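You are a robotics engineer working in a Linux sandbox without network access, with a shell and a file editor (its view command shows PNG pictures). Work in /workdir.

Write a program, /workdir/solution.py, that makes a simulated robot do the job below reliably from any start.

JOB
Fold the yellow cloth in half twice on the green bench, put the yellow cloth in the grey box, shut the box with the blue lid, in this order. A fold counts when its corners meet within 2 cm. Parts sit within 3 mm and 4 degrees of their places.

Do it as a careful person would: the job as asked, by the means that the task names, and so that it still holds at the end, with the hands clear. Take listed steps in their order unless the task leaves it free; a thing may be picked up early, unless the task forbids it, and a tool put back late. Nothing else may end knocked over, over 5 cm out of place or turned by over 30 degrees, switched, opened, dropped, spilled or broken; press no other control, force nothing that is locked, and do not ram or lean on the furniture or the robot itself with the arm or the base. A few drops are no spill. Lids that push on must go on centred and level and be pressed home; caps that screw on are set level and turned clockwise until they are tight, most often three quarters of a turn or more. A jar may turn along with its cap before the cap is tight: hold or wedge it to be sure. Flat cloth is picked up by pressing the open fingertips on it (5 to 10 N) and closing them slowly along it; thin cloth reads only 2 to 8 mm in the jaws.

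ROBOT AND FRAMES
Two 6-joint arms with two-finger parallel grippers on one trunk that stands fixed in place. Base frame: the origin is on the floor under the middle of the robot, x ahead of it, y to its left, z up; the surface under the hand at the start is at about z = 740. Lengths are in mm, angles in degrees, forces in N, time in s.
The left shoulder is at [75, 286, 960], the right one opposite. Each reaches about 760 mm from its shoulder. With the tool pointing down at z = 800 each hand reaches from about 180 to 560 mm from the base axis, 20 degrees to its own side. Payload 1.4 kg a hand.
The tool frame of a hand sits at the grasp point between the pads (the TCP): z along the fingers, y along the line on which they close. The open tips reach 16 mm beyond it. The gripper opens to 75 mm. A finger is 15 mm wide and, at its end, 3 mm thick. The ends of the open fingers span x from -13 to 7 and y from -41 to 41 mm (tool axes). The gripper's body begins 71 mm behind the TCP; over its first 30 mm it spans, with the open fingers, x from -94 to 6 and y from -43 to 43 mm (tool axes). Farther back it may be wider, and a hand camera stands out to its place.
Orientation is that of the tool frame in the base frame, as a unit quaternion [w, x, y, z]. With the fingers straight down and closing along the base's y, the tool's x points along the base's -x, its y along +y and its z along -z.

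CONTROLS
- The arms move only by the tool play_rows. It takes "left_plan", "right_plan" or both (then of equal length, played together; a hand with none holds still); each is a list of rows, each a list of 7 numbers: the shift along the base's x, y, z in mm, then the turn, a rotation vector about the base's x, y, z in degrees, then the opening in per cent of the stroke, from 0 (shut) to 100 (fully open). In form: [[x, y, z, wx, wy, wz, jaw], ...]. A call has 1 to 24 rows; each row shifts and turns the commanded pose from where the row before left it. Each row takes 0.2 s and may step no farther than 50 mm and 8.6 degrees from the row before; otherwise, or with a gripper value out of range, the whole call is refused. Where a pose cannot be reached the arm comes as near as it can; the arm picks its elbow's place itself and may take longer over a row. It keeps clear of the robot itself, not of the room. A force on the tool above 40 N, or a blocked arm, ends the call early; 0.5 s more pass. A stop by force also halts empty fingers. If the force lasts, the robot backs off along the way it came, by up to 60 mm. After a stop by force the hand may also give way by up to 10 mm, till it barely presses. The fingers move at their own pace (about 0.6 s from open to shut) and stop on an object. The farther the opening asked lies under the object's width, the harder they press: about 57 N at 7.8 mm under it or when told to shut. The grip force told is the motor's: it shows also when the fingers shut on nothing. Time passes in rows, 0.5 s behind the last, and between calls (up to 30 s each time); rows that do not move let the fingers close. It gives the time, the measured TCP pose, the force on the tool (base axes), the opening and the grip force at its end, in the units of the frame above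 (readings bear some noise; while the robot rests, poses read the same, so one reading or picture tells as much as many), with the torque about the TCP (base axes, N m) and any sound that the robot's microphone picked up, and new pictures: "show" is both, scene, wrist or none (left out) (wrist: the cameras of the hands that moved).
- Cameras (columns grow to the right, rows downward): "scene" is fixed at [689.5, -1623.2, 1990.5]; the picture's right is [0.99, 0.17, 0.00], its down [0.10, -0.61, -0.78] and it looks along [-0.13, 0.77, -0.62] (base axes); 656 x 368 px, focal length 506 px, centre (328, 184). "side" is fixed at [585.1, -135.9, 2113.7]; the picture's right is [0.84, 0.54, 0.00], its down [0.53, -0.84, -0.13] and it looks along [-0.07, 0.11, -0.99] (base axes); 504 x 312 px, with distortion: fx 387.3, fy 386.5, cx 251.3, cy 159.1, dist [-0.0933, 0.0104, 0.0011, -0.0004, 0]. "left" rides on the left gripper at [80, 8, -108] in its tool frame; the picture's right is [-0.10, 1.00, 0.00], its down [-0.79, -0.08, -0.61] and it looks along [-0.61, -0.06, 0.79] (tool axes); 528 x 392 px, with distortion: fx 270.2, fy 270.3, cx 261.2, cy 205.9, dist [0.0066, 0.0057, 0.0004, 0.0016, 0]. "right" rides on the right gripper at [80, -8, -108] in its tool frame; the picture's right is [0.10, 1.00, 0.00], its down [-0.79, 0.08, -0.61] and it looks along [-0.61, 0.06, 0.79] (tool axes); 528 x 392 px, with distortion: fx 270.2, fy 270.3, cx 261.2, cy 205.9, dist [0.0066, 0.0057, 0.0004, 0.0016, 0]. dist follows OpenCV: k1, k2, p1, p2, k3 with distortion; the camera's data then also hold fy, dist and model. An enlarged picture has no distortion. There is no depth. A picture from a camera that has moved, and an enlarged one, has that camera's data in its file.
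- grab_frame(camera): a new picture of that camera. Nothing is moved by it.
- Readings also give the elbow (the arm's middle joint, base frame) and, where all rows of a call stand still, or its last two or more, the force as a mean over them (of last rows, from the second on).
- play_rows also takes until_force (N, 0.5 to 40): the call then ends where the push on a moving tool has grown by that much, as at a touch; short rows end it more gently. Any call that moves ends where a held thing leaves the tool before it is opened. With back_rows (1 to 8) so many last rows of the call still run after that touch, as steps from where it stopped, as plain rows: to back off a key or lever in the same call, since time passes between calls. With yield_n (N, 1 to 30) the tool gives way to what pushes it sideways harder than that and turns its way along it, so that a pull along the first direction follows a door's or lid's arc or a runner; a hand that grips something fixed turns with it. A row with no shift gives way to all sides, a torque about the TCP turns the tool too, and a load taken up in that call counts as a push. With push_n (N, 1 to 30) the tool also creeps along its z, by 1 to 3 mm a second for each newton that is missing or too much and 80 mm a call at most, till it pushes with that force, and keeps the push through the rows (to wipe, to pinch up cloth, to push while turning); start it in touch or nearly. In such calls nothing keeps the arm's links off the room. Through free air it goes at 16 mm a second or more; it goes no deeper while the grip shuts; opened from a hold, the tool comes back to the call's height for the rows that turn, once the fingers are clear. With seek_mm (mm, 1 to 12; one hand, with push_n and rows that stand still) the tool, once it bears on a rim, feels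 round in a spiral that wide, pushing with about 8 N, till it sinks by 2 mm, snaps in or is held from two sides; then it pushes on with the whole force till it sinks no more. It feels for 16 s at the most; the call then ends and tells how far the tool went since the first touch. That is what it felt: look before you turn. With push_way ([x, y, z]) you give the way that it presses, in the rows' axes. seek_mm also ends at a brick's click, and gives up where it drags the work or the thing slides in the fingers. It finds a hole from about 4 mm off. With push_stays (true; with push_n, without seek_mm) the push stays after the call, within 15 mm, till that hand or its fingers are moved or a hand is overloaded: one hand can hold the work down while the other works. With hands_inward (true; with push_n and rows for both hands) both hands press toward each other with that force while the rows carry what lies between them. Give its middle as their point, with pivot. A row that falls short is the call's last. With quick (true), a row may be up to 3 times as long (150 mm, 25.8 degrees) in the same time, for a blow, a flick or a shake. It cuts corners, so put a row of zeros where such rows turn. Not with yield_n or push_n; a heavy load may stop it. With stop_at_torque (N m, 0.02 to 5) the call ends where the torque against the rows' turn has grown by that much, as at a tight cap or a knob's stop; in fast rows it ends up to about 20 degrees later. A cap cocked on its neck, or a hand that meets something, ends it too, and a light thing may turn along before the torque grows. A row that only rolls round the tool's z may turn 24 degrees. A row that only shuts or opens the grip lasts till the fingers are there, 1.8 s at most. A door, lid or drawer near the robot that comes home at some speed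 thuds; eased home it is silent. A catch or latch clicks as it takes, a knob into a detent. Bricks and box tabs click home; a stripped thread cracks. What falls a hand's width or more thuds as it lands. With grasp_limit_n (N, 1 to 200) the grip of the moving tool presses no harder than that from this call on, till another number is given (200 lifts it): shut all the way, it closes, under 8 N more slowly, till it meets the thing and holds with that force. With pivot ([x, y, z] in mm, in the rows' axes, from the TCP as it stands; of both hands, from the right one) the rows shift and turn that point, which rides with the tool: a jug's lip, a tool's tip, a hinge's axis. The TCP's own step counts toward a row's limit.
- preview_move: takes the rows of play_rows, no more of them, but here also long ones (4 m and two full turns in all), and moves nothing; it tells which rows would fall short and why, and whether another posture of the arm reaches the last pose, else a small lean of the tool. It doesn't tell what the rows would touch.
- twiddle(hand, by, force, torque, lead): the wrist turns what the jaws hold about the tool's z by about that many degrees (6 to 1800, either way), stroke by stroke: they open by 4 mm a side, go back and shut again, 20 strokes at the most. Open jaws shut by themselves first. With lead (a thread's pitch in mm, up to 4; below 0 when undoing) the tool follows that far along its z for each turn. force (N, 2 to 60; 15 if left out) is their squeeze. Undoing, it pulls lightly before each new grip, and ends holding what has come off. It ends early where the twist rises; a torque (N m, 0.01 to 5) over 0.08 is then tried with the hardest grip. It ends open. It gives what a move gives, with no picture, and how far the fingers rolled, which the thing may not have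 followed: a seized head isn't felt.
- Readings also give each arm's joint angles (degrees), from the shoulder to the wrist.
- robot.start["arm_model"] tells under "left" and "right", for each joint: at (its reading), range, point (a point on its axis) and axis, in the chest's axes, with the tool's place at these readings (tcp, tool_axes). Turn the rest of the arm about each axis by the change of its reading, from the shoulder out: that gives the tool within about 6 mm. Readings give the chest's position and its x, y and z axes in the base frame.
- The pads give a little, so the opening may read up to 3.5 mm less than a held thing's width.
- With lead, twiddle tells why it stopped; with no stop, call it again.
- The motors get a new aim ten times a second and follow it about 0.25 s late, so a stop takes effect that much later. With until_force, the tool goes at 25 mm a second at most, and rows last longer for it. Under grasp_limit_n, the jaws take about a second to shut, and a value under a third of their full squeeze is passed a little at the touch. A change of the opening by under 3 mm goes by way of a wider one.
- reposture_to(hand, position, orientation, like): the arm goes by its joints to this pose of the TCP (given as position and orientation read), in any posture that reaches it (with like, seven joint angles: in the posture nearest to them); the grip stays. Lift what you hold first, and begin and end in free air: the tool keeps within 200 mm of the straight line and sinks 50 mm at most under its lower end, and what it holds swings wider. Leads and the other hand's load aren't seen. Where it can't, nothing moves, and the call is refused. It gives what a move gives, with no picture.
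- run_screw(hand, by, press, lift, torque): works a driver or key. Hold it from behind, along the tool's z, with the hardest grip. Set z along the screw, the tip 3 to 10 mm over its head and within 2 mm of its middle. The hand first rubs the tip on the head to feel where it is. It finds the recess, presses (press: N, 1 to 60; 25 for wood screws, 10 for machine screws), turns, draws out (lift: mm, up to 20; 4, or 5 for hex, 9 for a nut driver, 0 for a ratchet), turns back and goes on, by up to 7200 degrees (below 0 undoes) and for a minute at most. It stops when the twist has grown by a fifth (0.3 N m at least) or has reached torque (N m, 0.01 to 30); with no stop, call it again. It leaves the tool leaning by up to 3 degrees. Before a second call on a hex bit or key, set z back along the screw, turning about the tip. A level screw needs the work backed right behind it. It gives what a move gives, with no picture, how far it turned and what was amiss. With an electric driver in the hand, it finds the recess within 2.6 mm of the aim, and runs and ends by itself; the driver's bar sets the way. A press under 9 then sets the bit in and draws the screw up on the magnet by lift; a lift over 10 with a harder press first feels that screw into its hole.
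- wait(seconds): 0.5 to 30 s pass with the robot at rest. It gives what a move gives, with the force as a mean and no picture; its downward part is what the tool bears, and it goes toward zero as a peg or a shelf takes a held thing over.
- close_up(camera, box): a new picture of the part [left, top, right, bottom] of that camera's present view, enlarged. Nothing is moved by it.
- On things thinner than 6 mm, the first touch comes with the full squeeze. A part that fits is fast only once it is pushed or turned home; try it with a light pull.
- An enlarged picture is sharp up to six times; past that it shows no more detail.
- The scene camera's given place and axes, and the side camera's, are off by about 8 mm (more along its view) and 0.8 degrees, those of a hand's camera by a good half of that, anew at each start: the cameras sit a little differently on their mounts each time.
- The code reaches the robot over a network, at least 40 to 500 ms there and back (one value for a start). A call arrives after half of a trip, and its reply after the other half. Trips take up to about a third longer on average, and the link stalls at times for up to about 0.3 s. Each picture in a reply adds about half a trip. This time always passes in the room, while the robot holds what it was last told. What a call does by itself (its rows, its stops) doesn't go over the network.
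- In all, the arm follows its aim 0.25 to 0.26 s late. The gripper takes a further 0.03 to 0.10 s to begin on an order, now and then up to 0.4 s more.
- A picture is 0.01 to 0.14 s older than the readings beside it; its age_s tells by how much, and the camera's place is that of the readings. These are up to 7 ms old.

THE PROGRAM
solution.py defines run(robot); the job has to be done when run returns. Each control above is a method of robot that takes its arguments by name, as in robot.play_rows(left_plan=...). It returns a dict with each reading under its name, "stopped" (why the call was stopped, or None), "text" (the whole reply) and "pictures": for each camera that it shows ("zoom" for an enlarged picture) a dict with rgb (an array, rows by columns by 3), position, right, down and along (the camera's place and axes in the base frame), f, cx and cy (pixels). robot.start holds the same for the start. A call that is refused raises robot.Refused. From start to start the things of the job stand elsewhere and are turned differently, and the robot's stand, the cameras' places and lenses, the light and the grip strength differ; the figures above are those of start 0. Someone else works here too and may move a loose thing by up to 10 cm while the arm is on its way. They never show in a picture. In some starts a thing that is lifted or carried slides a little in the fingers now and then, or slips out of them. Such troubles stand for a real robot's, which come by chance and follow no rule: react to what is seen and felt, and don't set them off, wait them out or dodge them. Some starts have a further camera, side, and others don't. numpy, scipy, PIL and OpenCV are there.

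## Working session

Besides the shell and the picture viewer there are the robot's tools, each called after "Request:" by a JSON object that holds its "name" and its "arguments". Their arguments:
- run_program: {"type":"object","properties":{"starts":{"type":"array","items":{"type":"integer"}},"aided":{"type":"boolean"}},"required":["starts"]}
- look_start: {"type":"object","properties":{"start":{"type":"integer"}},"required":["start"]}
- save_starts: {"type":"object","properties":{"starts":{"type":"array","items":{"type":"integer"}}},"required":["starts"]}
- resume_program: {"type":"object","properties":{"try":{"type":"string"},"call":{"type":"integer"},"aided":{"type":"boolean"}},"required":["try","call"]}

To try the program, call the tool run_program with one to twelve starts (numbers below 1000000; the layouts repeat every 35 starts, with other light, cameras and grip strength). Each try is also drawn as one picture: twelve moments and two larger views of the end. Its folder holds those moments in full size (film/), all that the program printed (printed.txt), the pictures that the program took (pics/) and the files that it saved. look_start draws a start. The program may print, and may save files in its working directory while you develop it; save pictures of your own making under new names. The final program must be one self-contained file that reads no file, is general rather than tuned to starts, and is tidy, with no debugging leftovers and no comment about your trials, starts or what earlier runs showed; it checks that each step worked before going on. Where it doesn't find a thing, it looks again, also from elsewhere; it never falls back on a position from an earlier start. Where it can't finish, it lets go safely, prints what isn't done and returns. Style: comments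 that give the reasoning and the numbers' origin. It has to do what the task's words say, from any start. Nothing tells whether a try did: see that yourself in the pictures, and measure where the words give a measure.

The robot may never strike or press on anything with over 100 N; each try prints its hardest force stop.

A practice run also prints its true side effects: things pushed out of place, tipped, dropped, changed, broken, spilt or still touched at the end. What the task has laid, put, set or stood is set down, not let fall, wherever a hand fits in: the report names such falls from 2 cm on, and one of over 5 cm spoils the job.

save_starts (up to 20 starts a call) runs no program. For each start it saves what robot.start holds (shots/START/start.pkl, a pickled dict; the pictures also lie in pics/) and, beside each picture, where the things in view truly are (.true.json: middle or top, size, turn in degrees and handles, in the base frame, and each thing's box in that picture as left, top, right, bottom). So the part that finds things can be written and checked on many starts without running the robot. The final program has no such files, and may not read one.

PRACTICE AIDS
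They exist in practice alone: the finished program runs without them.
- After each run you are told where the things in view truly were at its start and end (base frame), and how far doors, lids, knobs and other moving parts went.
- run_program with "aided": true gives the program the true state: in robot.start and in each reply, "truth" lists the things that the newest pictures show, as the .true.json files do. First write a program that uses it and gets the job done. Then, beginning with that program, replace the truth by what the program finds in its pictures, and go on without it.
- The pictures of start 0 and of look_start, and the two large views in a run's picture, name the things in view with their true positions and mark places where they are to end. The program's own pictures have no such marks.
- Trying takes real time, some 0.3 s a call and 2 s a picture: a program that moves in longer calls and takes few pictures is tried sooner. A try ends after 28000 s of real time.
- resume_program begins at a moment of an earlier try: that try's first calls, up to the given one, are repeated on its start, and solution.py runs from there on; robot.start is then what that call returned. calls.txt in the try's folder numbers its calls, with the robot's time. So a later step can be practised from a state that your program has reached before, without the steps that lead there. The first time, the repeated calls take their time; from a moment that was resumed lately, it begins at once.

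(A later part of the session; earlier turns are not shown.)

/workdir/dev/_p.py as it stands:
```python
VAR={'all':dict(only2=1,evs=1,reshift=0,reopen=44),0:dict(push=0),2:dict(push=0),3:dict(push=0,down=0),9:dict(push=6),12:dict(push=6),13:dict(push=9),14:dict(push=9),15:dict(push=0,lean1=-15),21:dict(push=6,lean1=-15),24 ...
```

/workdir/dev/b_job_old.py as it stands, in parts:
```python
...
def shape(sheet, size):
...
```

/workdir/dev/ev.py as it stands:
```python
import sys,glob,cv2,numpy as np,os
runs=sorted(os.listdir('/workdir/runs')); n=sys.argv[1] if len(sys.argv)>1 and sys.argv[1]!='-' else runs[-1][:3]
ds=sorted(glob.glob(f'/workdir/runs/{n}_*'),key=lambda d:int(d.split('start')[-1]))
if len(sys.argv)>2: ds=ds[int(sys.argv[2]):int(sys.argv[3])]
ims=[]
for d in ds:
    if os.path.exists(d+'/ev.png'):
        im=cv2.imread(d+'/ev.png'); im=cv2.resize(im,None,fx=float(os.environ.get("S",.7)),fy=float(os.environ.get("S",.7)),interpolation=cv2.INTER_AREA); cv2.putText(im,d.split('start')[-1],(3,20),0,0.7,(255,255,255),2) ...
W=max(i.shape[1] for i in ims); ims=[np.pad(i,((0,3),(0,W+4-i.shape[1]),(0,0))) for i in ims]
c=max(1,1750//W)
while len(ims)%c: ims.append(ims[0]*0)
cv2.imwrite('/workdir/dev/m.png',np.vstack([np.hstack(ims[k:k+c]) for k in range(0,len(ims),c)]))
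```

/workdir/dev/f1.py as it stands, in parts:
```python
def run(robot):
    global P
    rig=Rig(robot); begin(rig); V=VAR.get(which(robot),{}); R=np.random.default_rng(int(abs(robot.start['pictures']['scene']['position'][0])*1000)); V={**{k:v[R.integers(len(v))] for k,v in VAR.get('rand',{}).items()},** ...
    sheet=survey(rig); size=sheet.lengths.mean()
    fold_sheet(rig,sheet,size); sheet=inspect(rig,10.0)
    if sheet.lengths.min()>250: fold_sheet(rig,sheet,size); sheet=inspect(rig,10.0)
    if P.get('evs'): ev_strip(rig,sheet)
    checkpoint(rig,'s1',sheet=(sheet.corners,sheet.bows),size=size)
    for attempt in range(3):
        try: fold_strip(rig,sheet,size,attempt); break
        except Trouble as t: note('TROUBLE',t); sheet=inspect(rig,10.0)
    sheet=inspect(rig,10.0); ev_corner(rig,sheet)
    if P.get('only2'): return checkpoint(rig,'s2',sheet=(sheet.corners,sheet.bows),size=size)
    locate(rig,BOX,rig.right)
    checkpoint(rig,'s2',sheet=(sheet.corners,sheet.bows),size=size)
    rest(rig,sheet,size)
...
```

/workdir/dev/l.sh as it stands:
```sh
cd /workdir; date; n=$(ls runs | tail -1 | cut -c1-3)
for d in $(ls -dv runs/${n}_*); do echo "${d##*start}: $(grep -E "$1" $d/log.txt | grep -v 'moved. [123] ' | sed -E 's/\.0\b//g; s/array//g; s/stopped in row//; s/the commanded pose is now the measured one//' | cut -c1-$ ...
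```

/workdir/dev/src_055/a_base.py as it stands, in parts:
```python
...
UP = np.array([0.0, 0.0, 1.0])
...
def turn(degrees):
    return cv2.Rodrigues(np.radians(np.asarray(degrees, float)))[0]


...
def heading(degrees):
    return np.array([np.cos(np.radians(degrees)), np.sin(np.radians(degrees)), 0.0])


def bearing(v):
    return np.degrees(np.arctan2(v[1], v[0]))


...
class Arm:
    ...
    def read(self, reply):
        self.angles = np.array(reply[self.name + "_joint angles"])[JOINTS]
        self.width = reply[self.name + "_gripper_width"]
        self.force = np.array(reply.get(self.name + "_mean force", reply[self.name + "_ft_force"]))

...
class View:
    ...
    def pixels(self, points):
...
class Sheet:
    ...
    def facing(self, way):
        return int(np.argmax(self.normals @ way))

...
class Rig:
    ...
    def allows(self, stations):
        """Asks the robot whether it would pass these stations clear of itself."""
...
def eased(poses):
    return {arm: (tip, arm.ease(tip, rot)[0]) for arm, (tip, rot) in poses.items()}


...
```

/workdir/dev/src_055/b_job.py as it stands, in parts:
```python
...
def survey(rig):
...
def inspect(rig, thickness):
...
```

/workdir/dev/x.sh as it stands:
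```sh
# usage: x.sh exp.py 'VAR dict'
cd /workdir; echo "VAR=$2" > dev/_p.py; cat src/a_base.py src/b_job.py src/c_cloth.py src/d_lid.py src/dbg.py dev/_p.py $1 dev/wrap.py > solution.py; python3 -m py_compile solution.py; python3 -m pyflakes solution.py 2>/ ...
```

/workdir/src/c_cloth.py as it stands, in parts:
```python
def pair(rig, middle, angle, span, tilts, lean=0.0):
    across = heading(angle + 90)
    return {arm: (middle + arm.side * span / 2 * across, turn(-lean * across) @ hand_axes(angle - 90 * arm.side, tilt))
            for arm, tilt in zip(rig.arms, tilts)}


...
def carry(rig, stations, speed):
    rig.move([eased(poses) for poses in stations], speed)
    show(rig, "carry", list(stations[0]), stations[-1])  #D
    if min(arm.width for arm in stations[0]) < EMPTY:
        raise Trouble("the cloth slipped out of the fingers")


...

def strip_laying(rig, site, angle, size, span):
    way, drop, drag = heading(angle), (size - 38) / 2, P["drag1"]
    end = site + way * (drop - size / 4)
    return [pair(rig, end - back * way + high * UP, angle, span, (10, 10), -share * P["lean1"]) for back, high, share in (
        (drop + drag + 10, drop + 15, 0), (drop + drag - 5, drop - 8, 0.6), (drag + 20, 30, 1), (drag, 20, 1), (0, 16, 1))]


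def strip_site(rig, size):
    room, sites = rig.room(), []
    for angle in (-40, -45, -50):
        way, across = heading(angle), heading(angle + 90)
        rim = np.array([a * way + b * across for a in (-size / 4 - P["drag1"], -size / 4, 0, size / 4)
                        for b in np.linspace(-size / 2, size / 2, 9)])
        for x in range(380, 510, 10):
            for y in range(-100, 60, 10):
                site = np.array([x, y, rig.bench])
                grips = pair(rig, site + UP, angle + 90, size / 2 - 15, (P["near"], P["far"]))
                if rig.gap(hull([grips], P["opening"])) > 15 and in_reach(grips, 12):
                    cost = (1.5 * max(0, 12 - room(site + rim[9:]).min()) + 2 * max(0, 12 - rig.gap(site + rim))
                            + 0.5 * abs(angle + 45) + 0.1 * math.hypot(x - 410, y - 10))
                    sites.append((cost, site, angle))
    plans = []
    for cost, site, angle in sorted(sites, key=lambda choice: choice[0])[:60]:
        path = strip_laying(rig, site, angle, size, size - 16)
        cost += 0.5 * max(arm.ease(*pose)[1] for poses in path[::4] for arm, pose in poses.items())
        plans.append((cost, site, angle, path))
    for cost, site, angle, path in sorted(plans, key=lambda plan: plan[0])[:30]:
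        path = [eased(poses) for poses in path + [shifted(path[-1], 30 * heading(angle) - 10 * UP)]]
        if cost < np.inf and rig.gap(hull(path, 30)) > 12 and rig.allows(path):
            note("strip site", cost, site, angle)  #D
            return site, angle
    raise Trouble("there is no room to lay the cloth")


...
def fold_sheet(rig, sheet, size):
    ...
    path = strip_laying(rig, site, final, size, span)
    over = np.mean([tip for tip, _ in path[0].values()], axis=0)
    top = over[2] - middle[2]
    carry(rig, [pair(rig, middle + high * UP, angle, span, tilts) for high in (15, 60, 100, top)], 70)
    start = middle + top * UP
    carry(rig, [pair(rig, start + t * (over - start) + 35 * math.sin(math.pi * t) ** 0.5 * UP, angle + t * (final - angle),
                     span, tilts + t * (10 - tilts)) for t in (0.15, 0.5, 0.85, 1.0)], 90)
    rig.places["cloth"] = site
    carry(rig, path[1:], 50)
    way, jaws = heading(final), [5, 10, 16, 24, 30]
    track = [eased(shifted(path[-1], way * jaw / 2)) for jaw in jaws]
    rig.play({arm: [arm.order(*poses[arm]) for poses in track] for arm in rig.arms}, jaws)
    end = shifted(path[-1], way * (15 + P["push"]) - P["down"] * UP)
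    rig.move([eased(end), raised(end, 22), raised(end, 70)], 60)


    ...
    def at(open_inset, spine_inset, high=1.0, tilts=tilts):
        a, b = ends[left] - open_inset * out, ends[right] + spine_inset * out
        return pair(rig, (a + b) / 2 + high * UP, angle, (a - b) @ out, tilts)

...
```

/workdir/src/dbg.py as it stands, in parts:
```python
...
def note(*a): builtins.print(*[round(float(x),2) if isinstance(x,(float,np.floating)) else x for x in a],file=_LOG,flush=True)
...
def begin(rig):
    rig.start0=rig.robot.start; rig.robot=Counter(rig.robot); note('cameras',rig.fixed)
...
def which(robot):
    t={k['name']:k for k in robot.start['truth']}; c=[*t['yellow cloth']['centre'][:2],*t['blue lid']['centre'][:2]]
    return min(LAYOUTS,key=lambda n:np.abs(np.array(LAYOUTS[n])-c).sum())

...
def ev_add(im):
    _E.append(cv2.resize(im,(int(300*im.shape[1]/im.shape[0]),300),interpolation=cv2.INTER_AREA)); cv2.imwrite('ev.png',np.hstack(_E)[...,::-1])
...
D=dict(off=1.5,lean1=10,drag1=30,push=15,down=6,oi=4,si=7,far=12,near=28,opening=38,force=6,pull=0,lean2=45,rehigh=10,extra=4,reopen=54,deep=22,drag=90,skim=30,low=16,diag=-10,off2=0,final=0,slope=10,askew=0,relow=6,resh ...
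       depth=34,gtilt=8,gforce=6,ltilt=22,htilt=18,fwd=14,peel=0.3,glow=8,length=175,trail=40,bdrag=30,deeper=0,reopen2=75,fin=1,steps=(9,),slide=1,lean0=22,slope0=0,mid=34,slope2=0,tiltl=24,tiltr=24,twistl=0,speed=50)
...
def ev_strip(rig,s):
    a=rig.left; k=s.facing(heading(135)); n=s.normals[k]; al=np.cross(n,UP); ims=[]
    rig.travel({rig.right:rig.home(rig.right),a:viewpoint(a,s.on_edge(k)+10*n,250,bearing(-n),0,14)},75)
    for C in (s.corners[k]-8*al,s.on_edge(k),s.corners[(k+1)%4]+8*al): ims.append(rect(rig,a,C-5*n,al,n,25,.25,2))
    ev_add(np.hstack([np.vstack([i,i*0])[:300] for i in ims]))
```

View /workdir/dev/m.png

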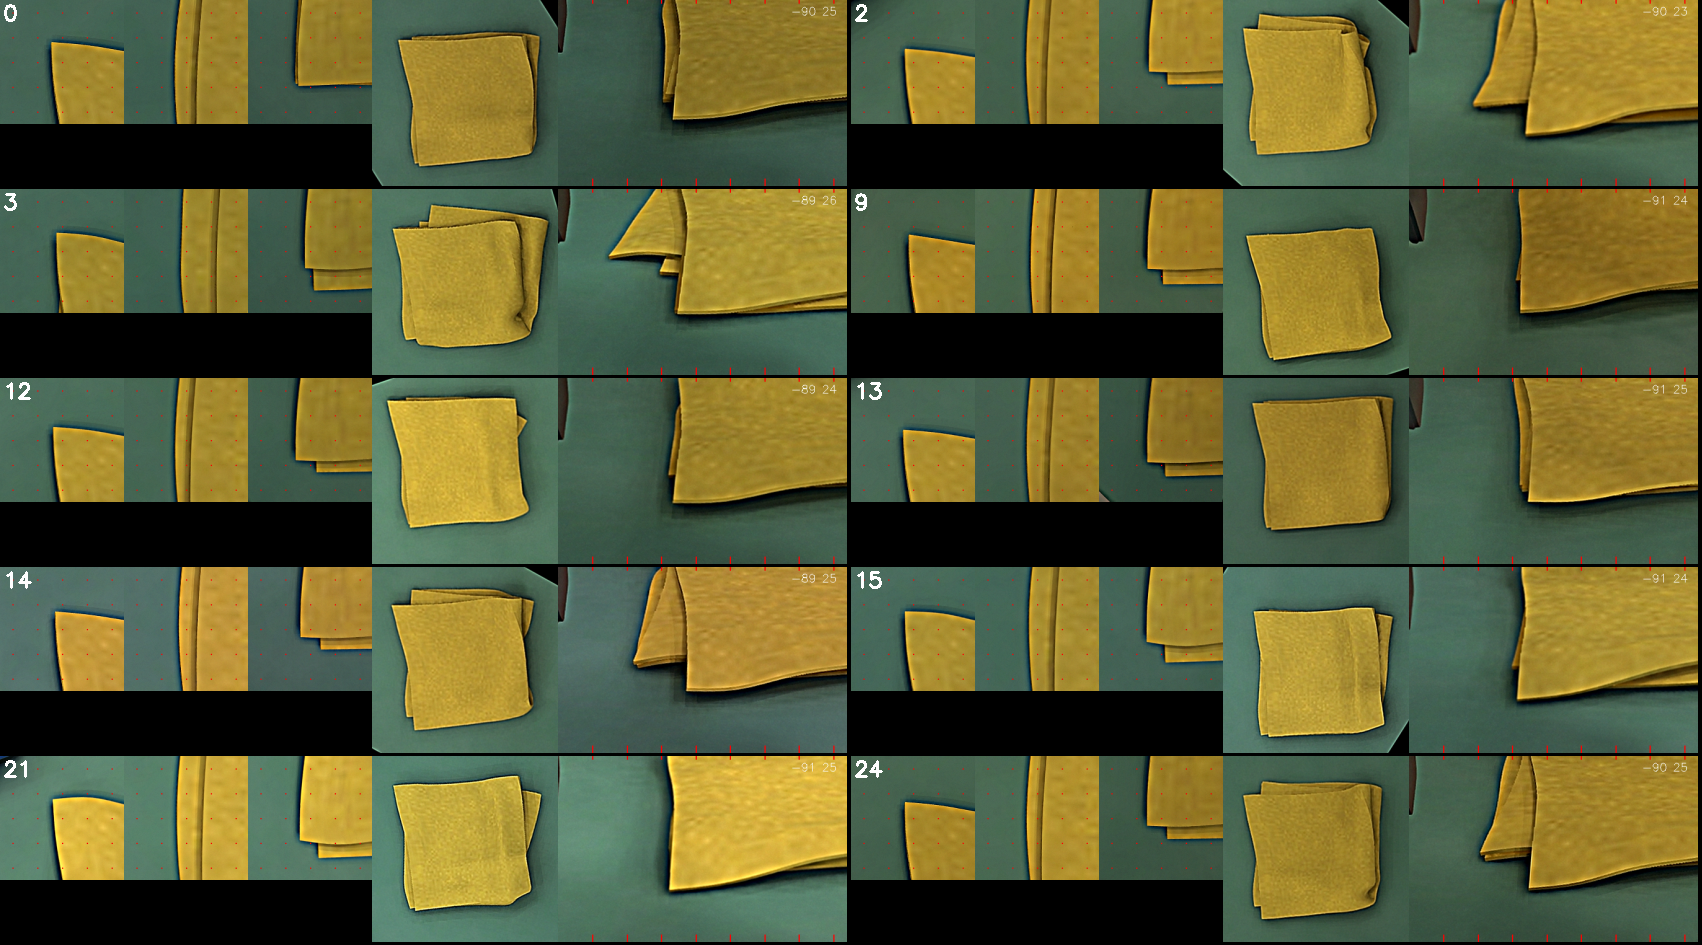

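```bash
cd /workdir && python3 - <<'E'
s=open('src/c_cloth.py').read()
old=s[s.index("def strip_laying"):s.index("def strip_site")]
new='''def strip_laying(rig, site, angle, size, span):
    way, across, drop, drag = heading(angle), heading(angle + 90), (size - 38) / 2, P["drag1"]
    end, path = site + way * (drop - size / 4), []
    for back, high, share, aside, slope in (
            (drop + drag + 10, drop + 15, 0, P["sa"] + P["sb"] + P["sc"], P["slope1"]), (drop + drag + 10 - P["skim1"], drop - 8, 0.6, P["sb"] + P["sc"], P["slope1"]),
            (drag + 20, P["mid1"], 1, P["sc"], 0), (drag, P["low1"] + 4, 1, P["sc"], 0), (0, P["low1"], 1, 0, 0)):
        poses = pair(rig, end - back * way + high * UP + aside * across, angle, span + P["slack1"] + P["slack1a"] * (high > 50), (10, 10), -share * P["lean1"])
        path.append({arm: (tip - UP * arm.side * slope / 2, turn(UP * (P["twist1"] + arm.side * P["toe1"])) @ rot) for arm, (tip, rot) in poses.items()})
    return path


'''
s=s.replace(old,new)
s=s.replace('''    carry(rig, path[1:], 50)
    way, jaws =''','''    carry(rig, path[1:], 50)
    path = relays1(rig, site, final, size, span, path)  #D
    way, jaws =''')
open('src/c_cloth.py','w').write(s)
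open('src/dbg.py','a').write('''
D.update(sa=0,sb=0,sc=0,slope1=0,skim1=15,mid1=30,low1=16,slack1=0,slack1a=0,twist1=0,toe1=0,speed1=50)
def over_tile(rig,M,u,w,half=32,step=.4):
    p=rig.start0['pictures']['side']; c=View(p).pixels(M)[0]; r=80*p['f']/np.linalg.norm(M-p['position'])
    v=View(rig.robot.close_up(camera='side',box=[int(c[0]-r),int(c[1]-r),int(c[0]+r),int(c[1]+r)])['pictures']['zoom'])
    G=lambda M,h,st:(M+(h-st*np.arange(int(2*h/st)))[:,None,None]*u+(h-st*np.arange(int(2*h/st)))[None,:,None]*w+3*UP)
    g=G(M,55,1.); y=v.at(v.yellow,v.pixels(g)).reshape(g.shape[:2]); pts=g[y]
    if len(pts): M=M+(np.percentile((pts-M)@u,99)-14)*u+(np.percentile((pts-M)@w,99)-14)*w
    g=G(M,half,step); px=v.pixels(g).reshape(*g.shape[:2],2).astype(np.float32); im=cv2.remap(v.rgb,px[...,0],px[...,1],cv2.INTER_CUBIC)
    return np.clip(im*3.5-2.5*cv2.GaussianBlur(im,(0,0),4),0,255).astype(np.uint8)
def strip_pic(rig,site,angle,size,tag):
    w=-heading(angle); al=heading(angle+90); M=site+w*size/4
    a=over_tile(rig,M+al*(size/2-10),al,w); b=over_tile(rig,M-al*(size/2-10),-al,w)
    im=np.vstack([a,b[::-1]]); cv2.putText(im,tag,(2,165),0,.45,(255,255,255),1); _N[0]+=1; cv2.imwrite(f's_{_N[0]:02d}.png',im[...,::-1])
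def relays1(rig,site,angle,size,span,path):
    if not P.get('relays1'): return path
    strip_pic(rig,site,angle,size,'base'); base=dict(P)
    for v in P['relays1']:
        P.update(base); P.update(v); path=strip_laying(rig,site,angle,size,span)
        up=[pair(rig,site+x*heading(angle)+z*UP,angle,span,(10,10)) for x,z in((20,70),(-30,130),(-70,185))]
        if not rig.allows([eased(p) for p in up+path]): note('SKIP',v); continue
        carry(rig,up+[path[0]],100)
        carry(rig,path[1:],P['speed1']); strip_pic(rig,site,angle,size,','.join(f'{k}={x}' for k,x in v.items()))
    return path
''')
open('dev/f4.py','w').write('''def run(robot):
    global P
    rig=Rig(robot); begin(rig); V=VAR.get(which(robot),{}); P={**D,**VAR.get('all',{}),**V}
    sheet=survey(rig); size=sheet.lengths.mean()
    fold_sheet(rig,sheet,size); sheet=inspect(rig,10.0)
    k=sheet.facing(heading(135)); strip_pic(rig,sheet.middle,bearing(-sheet.normals[k]),size,'released')
''')
open('dev/sm.py','w').write('''import sys,glob,cv2,numpy as np,os
n=sorted(os.listdir('/workdir/runs'))[-1][:3]; rows=[]
for d in sorted(glob.glob(f'/workdir/runs/{n}_*'),key=lambda s:int(s.split('start')[1])):
    ims=[cv2.imread(f) for f in sorted(glob.glob(d+'/s_*.png'))]
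    if not ims: continue
    cv2.putText(ims[0],d.split('start')[1],(2,14),0,.5,(255,255,255),1); rows.append(np.hstack(ims))
W=max(r.shape[1] for r in rows); cv2.imwrite('/workdir/dev/m.png',np.vstack([np.pad(r,((0,4),(0,W-r.shape[1]),(0,0))) for r in rows]))
''')
E
A="[dict(sa=20),dict(sa=-20),dict(sb=25),dict(sb=-25),dict(sc=15),dict(sc=-15),dict(slope1=25),dict(slope1=-25),dict()]"
B="[dict(drag1=0),dict(drag1=60),dict(slack1=-15),dict(slack1=6),dict(lean1=-30),dict(twist1=20),dict(twist1=-20),dict(toe1=15),dict(toe1=-15)]"
bash dev/x.sh dev/f4.py "{2:dict(relays1=$A),12:dict(relays1=$A),13:dict(relays1=$A),9:dict(relays1=$B),14:dict(relays1=$B),15:dict(relays1=$B)}"
```

```text
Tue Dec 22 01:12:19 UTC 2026
```

Request:
{"name": "run_program", "arguments": {"starts": [2,12,13,9,14,15], "aided": true}}

```text
start 2: the program ran to its end; ended at 151 s after 99 calls; force stops 0; side effects: none; picture: runs/068_start2/film.png
truly, at the start (base frame, mm): yellow cloth middle [447.0, -26.0, 741.0]; green bench top [549.0, -50.0, 740.0], turned -90.0 degrees; box top [400.0, -370.0, 744.0], turned -90.0 degrees; blue lid middle [412.0, 326.0, 758.0], turned -103.0 degrees; grey box middle [400.0, -370.0, 762.0], turned -90.0 degrees
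truly, at the end (base frame, mm): yellow cloth middle [414.0, 12.0, 742.0]; green bench top [549.0, -50.0, 740.0], turned -90.0 degrees; box top [400.0, -370.0, 744.0], turned -90.0 degrees; blue lid middle [412.0, 326.0, 758.0], turned -103.0 degrees; grey box middle [400.0, -370.0, 762.0], turned -90.0 degrees

start 12: the program ran to its end; ended at 157 s after 99 calls; force stops 0; side effects: none; picture: runs/068_start12/film.png
truly, at the start (base frame, mm): yellow cloth middle [458.0, -19.0, 741.0]; green bench top [599.0, 0.0, 740.0], turned -90.0 degrees; box top [450.0, -320.0, 744.0], turned -90.0 degrees; blue lid middle [472.0, 371.0, 758.0], turned 111.0 degrees; grey box middle [450.0, -320.0, 762.0], turned -90.0 degrees
truly, at the end (base frame, mm): yellow cloth middle [417.0, 11.0, 742.0]; green bench top [599.0, 0.0, 740.0], turned -90.0 degrees; box top [450.0, -320.0, 744.0], turned -90.0 degrees; blue lid middle [472.0, 371.0, 758.0], turned 111.0 degrees; grey box middle [450.0, -320.0, 762.0], turned -90.0 degrees

start 13: the program ran to its end; ended at 163 s after 95 calls; force stops 0; side effects: none; picture: runs/068_start13/film.png
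truly, at the start (base frame, mm): yellow cloth middle [426.0, -17.0, 741.0]; green bench top [599.0, 0.0, 740.0], turned -90.0 degrees; box top [450.0, -320.0, 744.0], turned -90.0 degrees; blue lid middle [504.0, 355.0, 758.0], turned 124.0 degrees; grey box middle [450.0, -320.0, 762.0], turned -90.0 degrees
truly, at the end (base frame, mm): yellow cloth middle [413.0, 20.0, 742.0]; green bench top [599.0, 0.0, 740.0], turned -90.0 degrees; box top [450.0, -320.0, 744.0], turned -90.0 degrees; blue lid middle [504.0, 355.0, 758.0], turned 124.0 degrees; grey box middle [450.0, -320.0, 762.0], turned -90.0 degrees

start 9: the program ran to its end; ended at 157 s after 99 calls; force stops 0; side effects: none; picture: runs/068_start9/film.png
truly, at the start (base frame, mm): yellow cloth middle [396.0, -46.0, 741.0]; green bench top [549.0, 0.0, 740.0], turned -90.0 degrees; box top [400.0, -320.0, 744.0], turned -90.0 degrees; blue lid middle [459.0, 301.0, 758.0], turned -161.0 degrees; grey box middle [400.0, -320.0, 762.0], turned -90.0 degrees
truly, at the end (base frame, mm): yellow cloth middle [409.0, -3.0, 742.0]; green bench top [549.0, 0.0, 740.0], turned -90.0 degrees; box top [400.0, -320.0, 744.0], turned -90.0 degrees; blue lid middle [459.0, 301.0, 758.0], turned -161.0 degrees; grey box middle [400.0, -320.0, 762.0], turned -90.0 degrees

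start 14: the program ran to its end; ended at 150 s after 96 calls; force stops 0; side effects: none; picture: runs/068_start14/film.png
truly, at the start (base frame, mm): yellow cloth middle [416.0, -40.0, 741.0]; green bench top [549.0, -50.0, 740.0], turned -90.0 degrees; box top [400.0, -370.0, 744.0], turned -90.0 degrees; blue lid middle [440.0, 389.0, 758.0], turned -97.0 degrees; grey box middle [400.0, -370.0, 762.0], turned -90.0 degrees
truly, at the end (base frame, mm): yellow cloth middle [413.0, 18.0, 742.0]; green bench top [549.0, -50.0, 740.0], turned -90.0 degrees; box top [400.0, -370.0, 744.0], turned -90.0 degrees; blue lid middle [440.0, 389.0, 758.0], turned -97.0 degrees; grey box middle [400.0, -370.0, 762.0], turned -90.0 degrees

start 15: the program ran to its end; ended at 171 s after 97 calls; force stops 0; side effects: none; picture: runs/068_start15/film.png
truly, at the start (base frame, mm): yellow cloth middle [434.0, -15.0, 741.0]; green bench top [599.0, 0.0, 740.0], turned -90.0 degrees; box top [450.0, -320.0, 744.0], turned -90.0 degrees; blue lid middle [448.0, 346.0, 758.0], turned -45.0 degrees; grey box middle [450.0, -320.0, 762.0], turned -90.0 degrees
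truly, at the end (base frame, mm): yellow cloth middle [415.0, 12.0, 742.0]; green bench top [599.0, 0.0, 740.0], turned -90.0 degrees; box top [450.0, -320.0, 744.0], turned -90.0 degrees; blue lid middle [448.0, 346.0, 758.0], turned -45.0 degrees; grey box middle [450.0, -320.0, 762.0], turned -90.0 degrees
```

```bash
cd /workdir && W=100 bash dev/l.sh 'SKIP|TROUBLE|^extent '; python3 dev/sm.py
```

```text
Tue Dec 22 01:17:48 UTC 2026
2: extent [[124, 129], [131, 129]] [2.1, 2.1]|
9: extent [[129, 130], [None, None]] [2.3, 2.2]|
12: extent [[128, 130], [129, 128]] [2.3, 2.3]|
13: extent [[125, 129], [131, 131]] [2, 2]|
14: extent [[129, 129], [131, 131]] [2.1, 2]|
15: extent [[127, 128], [130, 130]] [2, 1.8]|
```

View /workdir/dev/m.png

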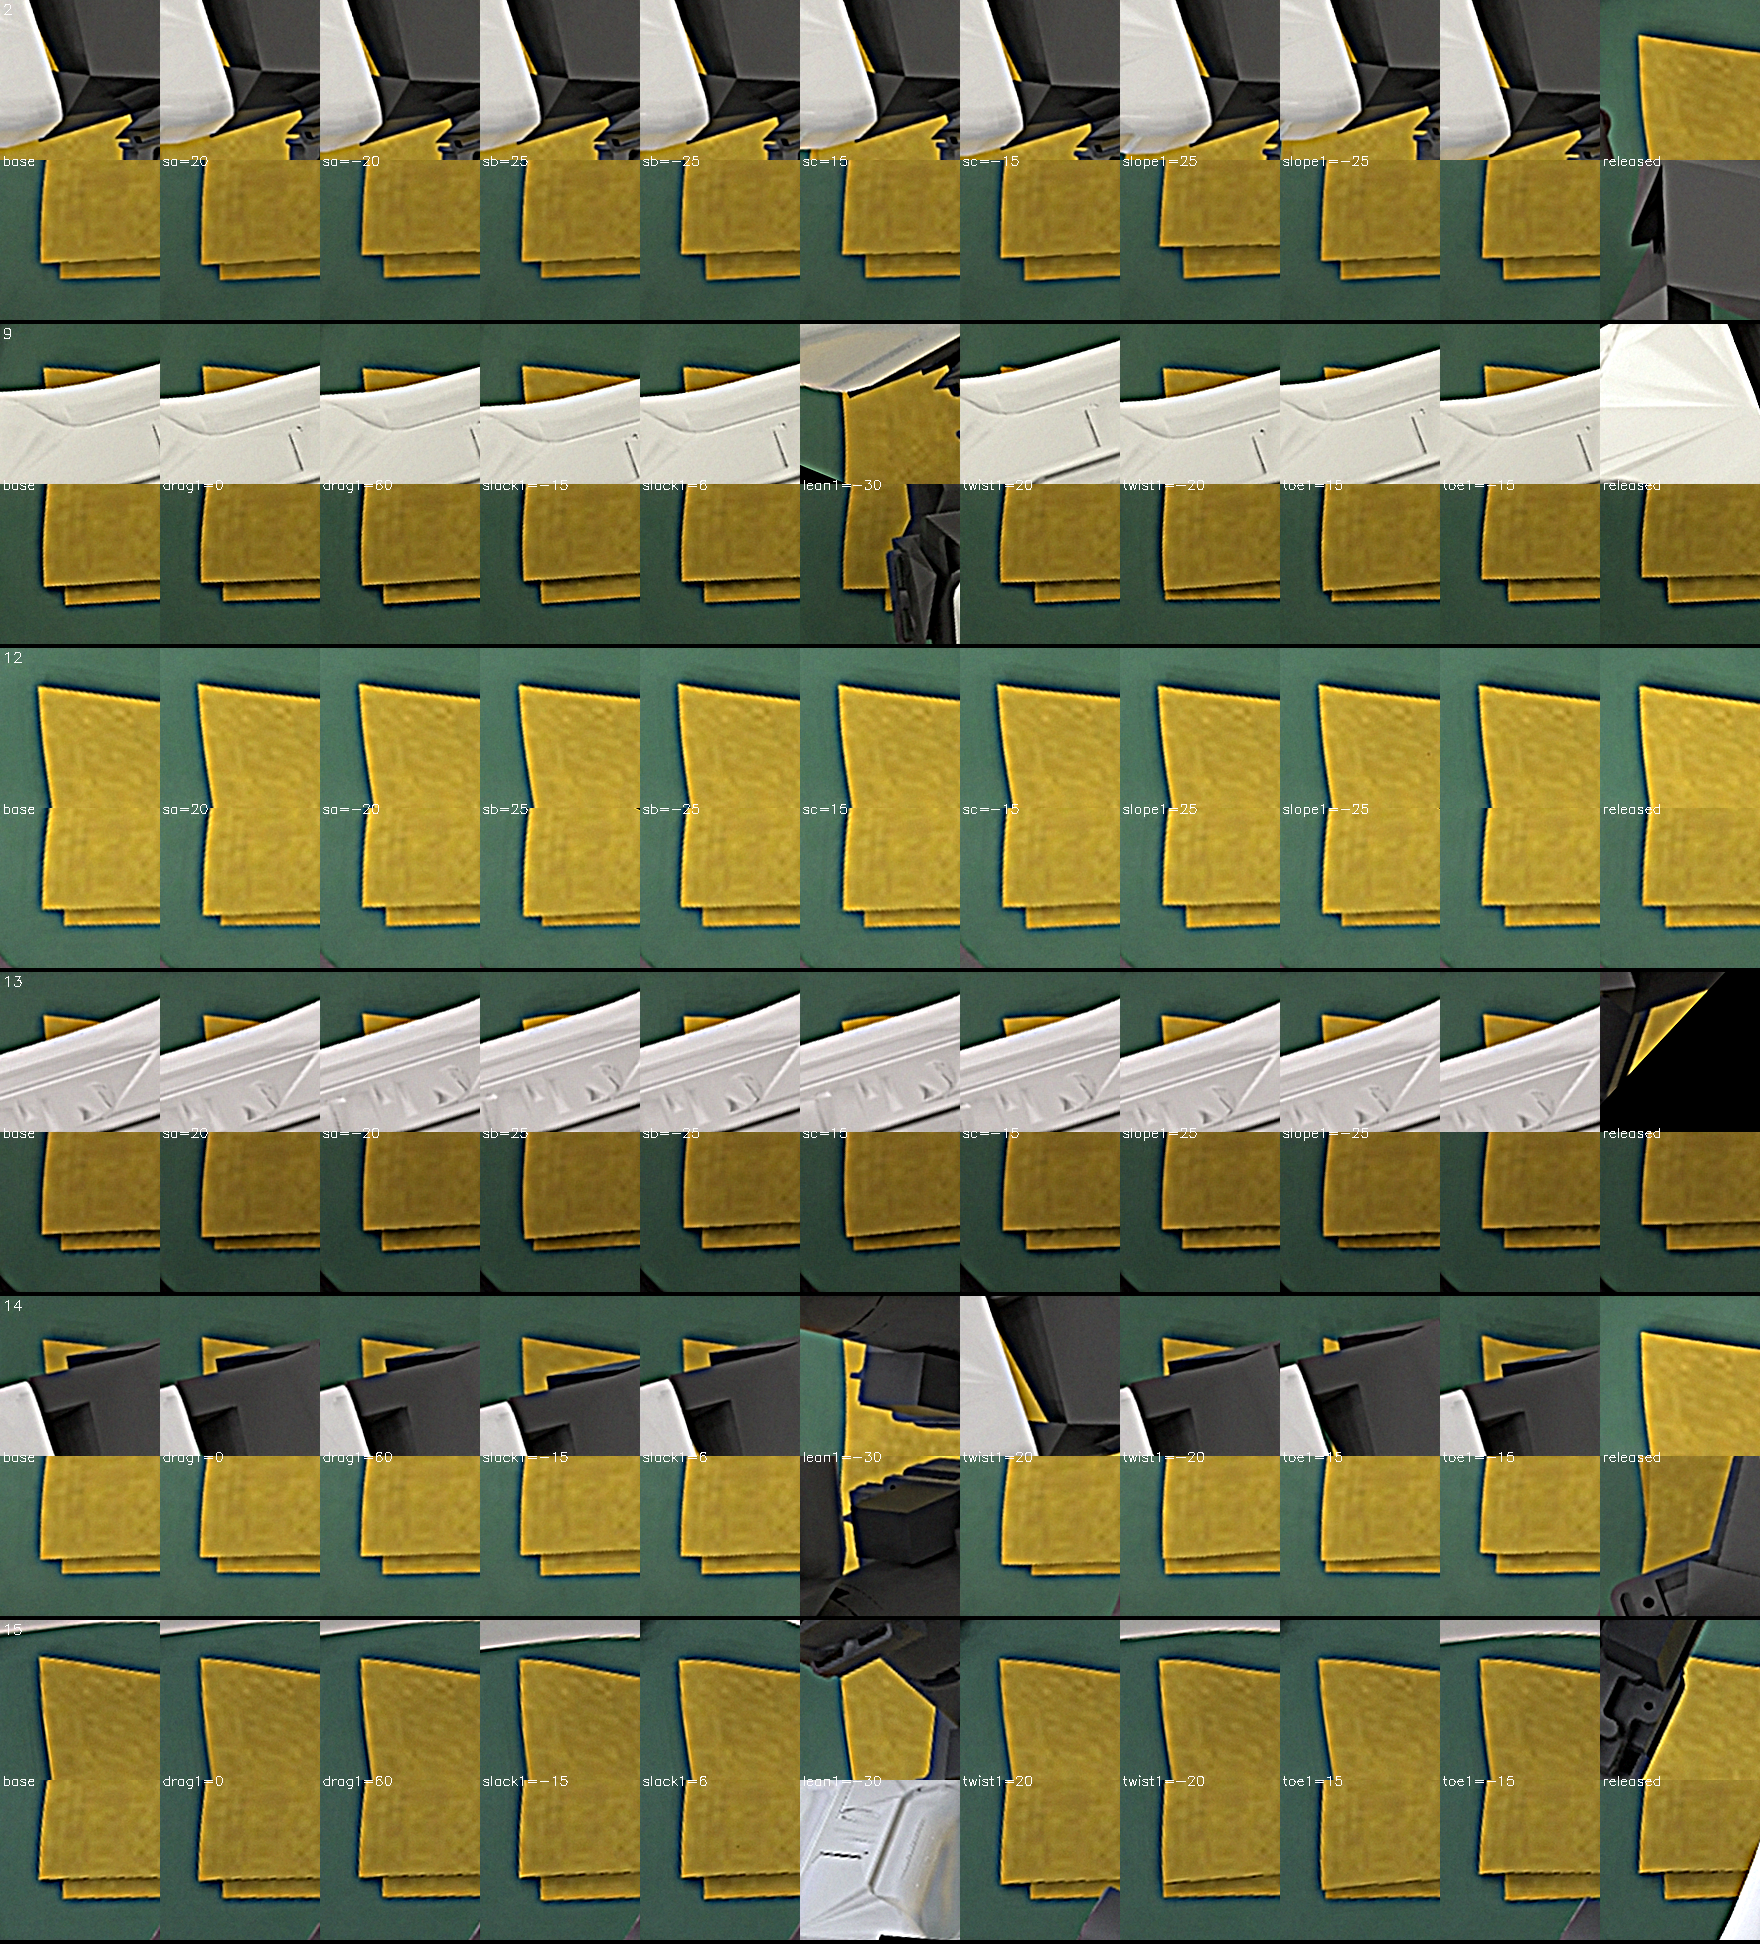

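```bash
cd /workdir && python3 - <<'E'
s=open('src/dbg.py').read()
s=s.replace("ev_add(np.hstack([np.vstack([i,i*0])[:300] for i in ims]))","ev_add(np.hstack([i[:,:140] for i in ims]))")
open('src/dbg.py','w').write(s)
E
bash dev/x.sh dev/f1.py "{'all':dict(only2=1,evs=1,reshift=0,reopen=54,toe1=18),0:dict(),2:dict(),3:dict(sb=20),9:dict(sb=20),12:dict(sb=20,slope1=-20),13:dict(sb=20,slope1=-20),14:dict(toe1=30),15:dict(toe1=30,sb=20,slope1=-20),21:dict(twist1=8,toe1=24,sa=20),24:dict(twist1=8,toe1=24,sa=20,sb=20,slope1=-20)}"
```

```text
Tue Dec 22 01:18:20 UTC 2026
```

Request:
{"name": "run_program", "arguments": {"starts": [0,2,3,9,12,13,14,15,21,24], "aided": true}}

```text
start 0: the program ran to its end; ended at 138 s after 84 calls; force stops 0; side effects: none; picture: runs/069_start0/film.png
truly, at the start (base frame, mm): yellow cloth middle [379.0, -26.0, 741.0]; green bench top [549.0, 0.0, 740.0], turned -90.0 degrees; box top [400.0, -320.0, 744.0], turned -90.0 degrees; blue lid middle [392.0, 344.0, 758.0], turned -119.0 degrees; grey box middle [400.0, -320.0, 762.0], turned -90.0 degrees
truly, at the end (base frame, mm): yellow cloth middle [438.0, 2.0, 746.0]; green bench top [549.0, 0.0, 740.0], turned -90.0 degrees; box top [400.0, -320.0, 744.0], turned -90.0 degrees; blue lid middle [392.0, 344.0, 758.0], turned -119.0 degrees; grey box middle [400.0, -320.0, 762.0], turned -90.0 degrees

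start 2: the program ran to its end; ended at 122 s after 82 calls; force stops 0; side effects: none; picture: runs/069_start2/film.png
truly, at the start (base frame, mm): yellow cloth middle [447.0, -26.0, 741.0]; green bench top [549.0, -50.0, 740.0], turned -90.0 degrees; box top [400.0, -370.0, 744.0], turned -90.0 degrees; blue lid middle [412.0, 326.0, 758.0], turned -103.0 degrees; grey box middle [400.0, -370.0, 762.0], turned -90.0 degrees
truly, at the end (base frame, mm): yellow cloth middle [433.0, -8.0, 745.0]; green bench top [549.0, -50.0, 740.0], turned -90.0 degrees; box top [400.0, -370.0, 744.0], turned -90.0 degrees; blue lid middle [412.0, 326.0, 758.0], turned -103.0 degrees; grey box middle [400.0, -370.0, 762.0], turned -90.0 degrees

start 3: the program ran to its end; ended at 149 s after 81 calls; force stops 0; side effects: none; picture: runs/069_start3/film.png
truly, at the start (base frame, mm): yellow cloth middle [392.0, 21.0, 741.0]; green bench top [549.0, 0.0, 740.0], turned -90.0 degrees; box top [400.0, -320.0, 744.0], turned -90.0 degrees; blue lid middle [432.0, 356.0, 758.0], turned 54.0 degrees; grey box middle [400.0, -320.0, 762.0], turned -90.0 degrees
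truly, at the end (base frame, mm): yellow cloth middle [442.0, 24.0, 745.0]; green bench top [549.0, 0.0, 740.0], turned -90.0 degrees; box top [400.0, -320.0, 744.0], turned -90.0 degrees; blue lid middle [432.0, 356.0, 758.0], turned 54.0 degrees; grey box middle [400.0, -320.0, 762.0], turned -90.0 degrees

start 9: the program ran to its end; ended at 135 s after 82 calls; force stops 0; side effects: none; picture: runs/069_start9/film.png
truly, at the start (base frame, mm): yellow cloth middle [396.0, -46.0, 741.0]; green bench top [549.0, 0.0, 740.0], turned -90.0 degrees; box top [400.0, -320.0, 744.0], turned -90.0 degrees; blue lid middle [459.0, 301.0, 758.0], turned -161.0 degrees; grey box middle [400.0, -320.0, 762.0], turned -90.0 degrees
truly, at the end (base frame, mm): yellow cloth middle [416.0, 22.0, 745.0]; green bench top [549.0, 0.0, 740.0], turned -90.0 degrees; box top [400.0, -320.0, 744.0], turned -90.0 degrees; blue lid middle [459.0, 301.0, 758.0], turned -161.0 degrees; grey box middle [400.0, -320.0, 762.0], turned -90.0 degrees

start 12: the program ran to its end; ended at 138 s after 86 calls; force stops 0; side effects: none; picture: runs/069_start12/film.png
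truly, at the start (base frame, mm): yellow cloth middle [458.0, -19.0, 741.0]; green bench top [599.0, 0.0, 740.0], turned -90.0 degrees; box top [450.0, -320.0, 744.0], turned -90.0 degrees; blue lid middle [472.0, 371.0, 758.0], turned 111.0 degrees; grey box middle [450.0, -320.0, 762.0], turned -90.0 degrees
truly, at the end (base frame, mm): yellow cloth middle [384.0, 87.0, 748.0]; green bench top [599.0, 0.0, 740.0], turned -90.0 degrees; box top [450.0, -320.0, 744.0], turned -90.0 degrees; blue lid middle [472.0, 371.0, 758.0], turned 111.0 degrees; grey box middle [450.0, -320.0, 762.0], turned -90.0 degrees

start 13: the program ran to its end; ended at 139 s after 82 calls; force stops 0; side effects: none; picture: runs/069_start13/film.png
truly, at the start (base frame, mm): yellow cloth middle [426.0, -17.0, 741.0]; green bench top [599.0, 0.0, 740.0], turned -90.0 degrees; box top [450.0, -320.0, 744.0], turned -90.0 degrees; blue lid middle [504.0, 355.0, 758.0], turned 124.0 degrees; grey box middle [450.0, -320.0, 762.0], turned -90.0 degrees
truly, at the end (base frame, mm): yellow cloth middle [426.0, -4.0, 745.0]; green bench top [599.0, 0.0, 740.0], turned -90.0 degrees; box top [450.0, -320.0, 744.0], turned -90.0 degrees; blue lid middle [504.0, 355.0, 758.0], turned 124.0 degrees; grey box middle [450.0, -320.0, 762.0], turned -90.0 degrees

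start 14: the program ran to its end; ended at 136 s after 82 calls; force stops 0; side effects: none; picture: runs/069_start14/film.png
truly, at the start (base frame, mm): yellow cloth middle [416.0, -40.0, 741.0]; green bench top [549.0, -50.0, 740.0], turned -90.0 degrees; box top [400.0, -370.0, 744.0], turned -90.0 degrees; blue lid middle [440.0, 389.0, 758.0], turned -97.0 degrees; grey box middle [400.0, -370.0, 762.0], turned -90.0 degrees
truly, at the end (base frame, mm): yellow cloth middle [425.0, -10.0, 745.0]; green bench top [549.0, -50.0, 740.0], turned -90.0 degrees; box top [400.0, -370.0, 744.0], turned -90.0 degrees; blue lid middle [440.0, 389.0, 758.0], turned -97.0 degrees; grey box middle [400.0, -370.0, 762.0], turned -90.0 degrees

start 15: the program ran to its end; ended at 201 s after 104 calls; force stops 0; side effects: none; picture: runs/069_start15/film.png
truly, at the start (base frame, mm): yellow cloth middle [434.0, -15.0, 741.0]; green bench top [599.0, 0.0, 740.0], turned -90.0 degrees; box top [450.0, -320.0, 744.0], turned -90.0 degrees; blue lid middle [448.0, 346.0, 758.0], turned -45.0 degrees; grey box middle [450.0, -320.0, 762.0], turned -90.0 degrees
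truly, at the end (base frame, mm): yellow cloth middle [410.0, 33.0, 744.0]; green bench top [599.0, 0.0, 740.0], turned -90.0 degrees; box top [450.0, -320.0, 744.0], turned -90.0 degrees; blue lid middle [448.0, 346.0, 758.0], turned -45.0 degrees; grey box middle [450.0, -320.0, 762.0], turned -90.0 degrees

start 21: the program ran to its end; ended at 143 s after 84 calls; force stops 0; side effects: none; picture: runs/069_start21/film.png
truly, at the start (base frame, mm): yellow cloth middle [493.0, -42.0, 741.0]; green bench top [599.0, 0.0, 740.0], turned -90.0 degrees; box top [450.0, -320.0, 744.0], turned -90.0 degrees; blue lid middle [443.0, 329.0, 758.0], turned 66.0 degrees; grey box middle [450.0, -320.0, 762.0], turned -90.0 degrees
truly, at the end (base frame, mm): yellow cloth middle [449.0, -5.0, 745.0]; green bench top [599.0, 0.0, 740.0], turned -90.0 degrees; box top [450.0, -320.0, 744.0], turned -90.0 degrees; blue lid middle [443.0, 329.0, 758.0], turned 66.0 degrees; grey box middle [450.0, -320.0, 762.0], turned -90.0 degrees

start 24: the program ran to its end; ended at 164 s after 81 calls; force stops 0; side effects: none; picture: runs/069_start24/film.png
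truly, at the start (base frame, mm): yellow cloth middle [454.0, -19.0, 741.0]; green bench top [599.0, 0.0, 740.0], turned -90.0 degrees; box top [450.0, -320.0, 744.0], turned -90.0 degrees; blue lid middle [629.0, 313.0, 758.0], turned -155.0 degrees; grey box middle [450.0, -320.0, 762.0], turned -90.0 degrees
truly, at the end (base frame, mm): yellow cloth middle [445.0, 12.0, 745.0]; green bench top [599.0, 0.0, 740.0], turned -90.0 degrees; box top [450.0, -320.0, 744.0], turned -90.0 degrees; blue lid middle [629.0, 313.0, 758.0], turned -155.0 degrees; grey box middle [450.0, -320.0, 762.0], turned -90.0 degrees
```

```bash
cd /workdir && W=70 bash dev/l.sh 'VAR|TROUBLE|extents|regrip '; S=.6 python3 dev/ev.py -
```

```text
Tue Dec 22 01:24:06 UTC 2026
0: VAR {}|extents [[135, 145], [135, None]] 2 2.7|regrip [136, 126] 3.4 2.4|
2: VAR {}|extents [[134, 130], [132, None]] 2.7 2.1|regrip [122, 121] 4.3 1.8|
3: VAR {'sb': 20}|extents [[136, 132], [133, None]] 2.4 6.8|regrip [126, 124] 4.6 1.8|
9: VAR {'sb': 20}|extents [[137, 135], [131, None]] 2.9 4.3|regrip [124, 123] 4.4 1.9|
12: VAR {'sb': 20, 'slope1': -20}|extents [[136, 131], [130, 154]] 2.4 6.3|regrip [124, 114] 4.4 1.8|
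13: VAR {'sb': 20, 'slope1': -20}|extents [[142, 132], [132, 136]] 3.1 1.9|regrip [126, 122] 4.1 1.9|
14: VAR {'toe1': 30}|extents [[135, 131], [143, 133]] 2.6 3.1|regrip [127, 112] 5.8 1.7|
15: VAR {'toe1': 30, 'sb': 20, 'slope1': -20}|extents [[142, 139], [134, 133]] 1.6 1.5|TROUBLE the fingers did not get both layers|extents [[131, 128], [137, None]] 3 2.6|regrip [117, 117] 3.6 2.6|
21: VAR {'twist1': 8, 'toe1': 24, 'sa': 20}|extents [[134, 130], [127, None]] 2.9 2.4|regrip [123, 121] 4.2 1.7|
24: VAR {'twist1': 8, 'toe1': 24, 'sa': 20, 'sb': 20, 'slope1': -20}|extents [[136, 130], [132, None]] 3.5 5.8|regrip [124, 123] 4.2 2|
```

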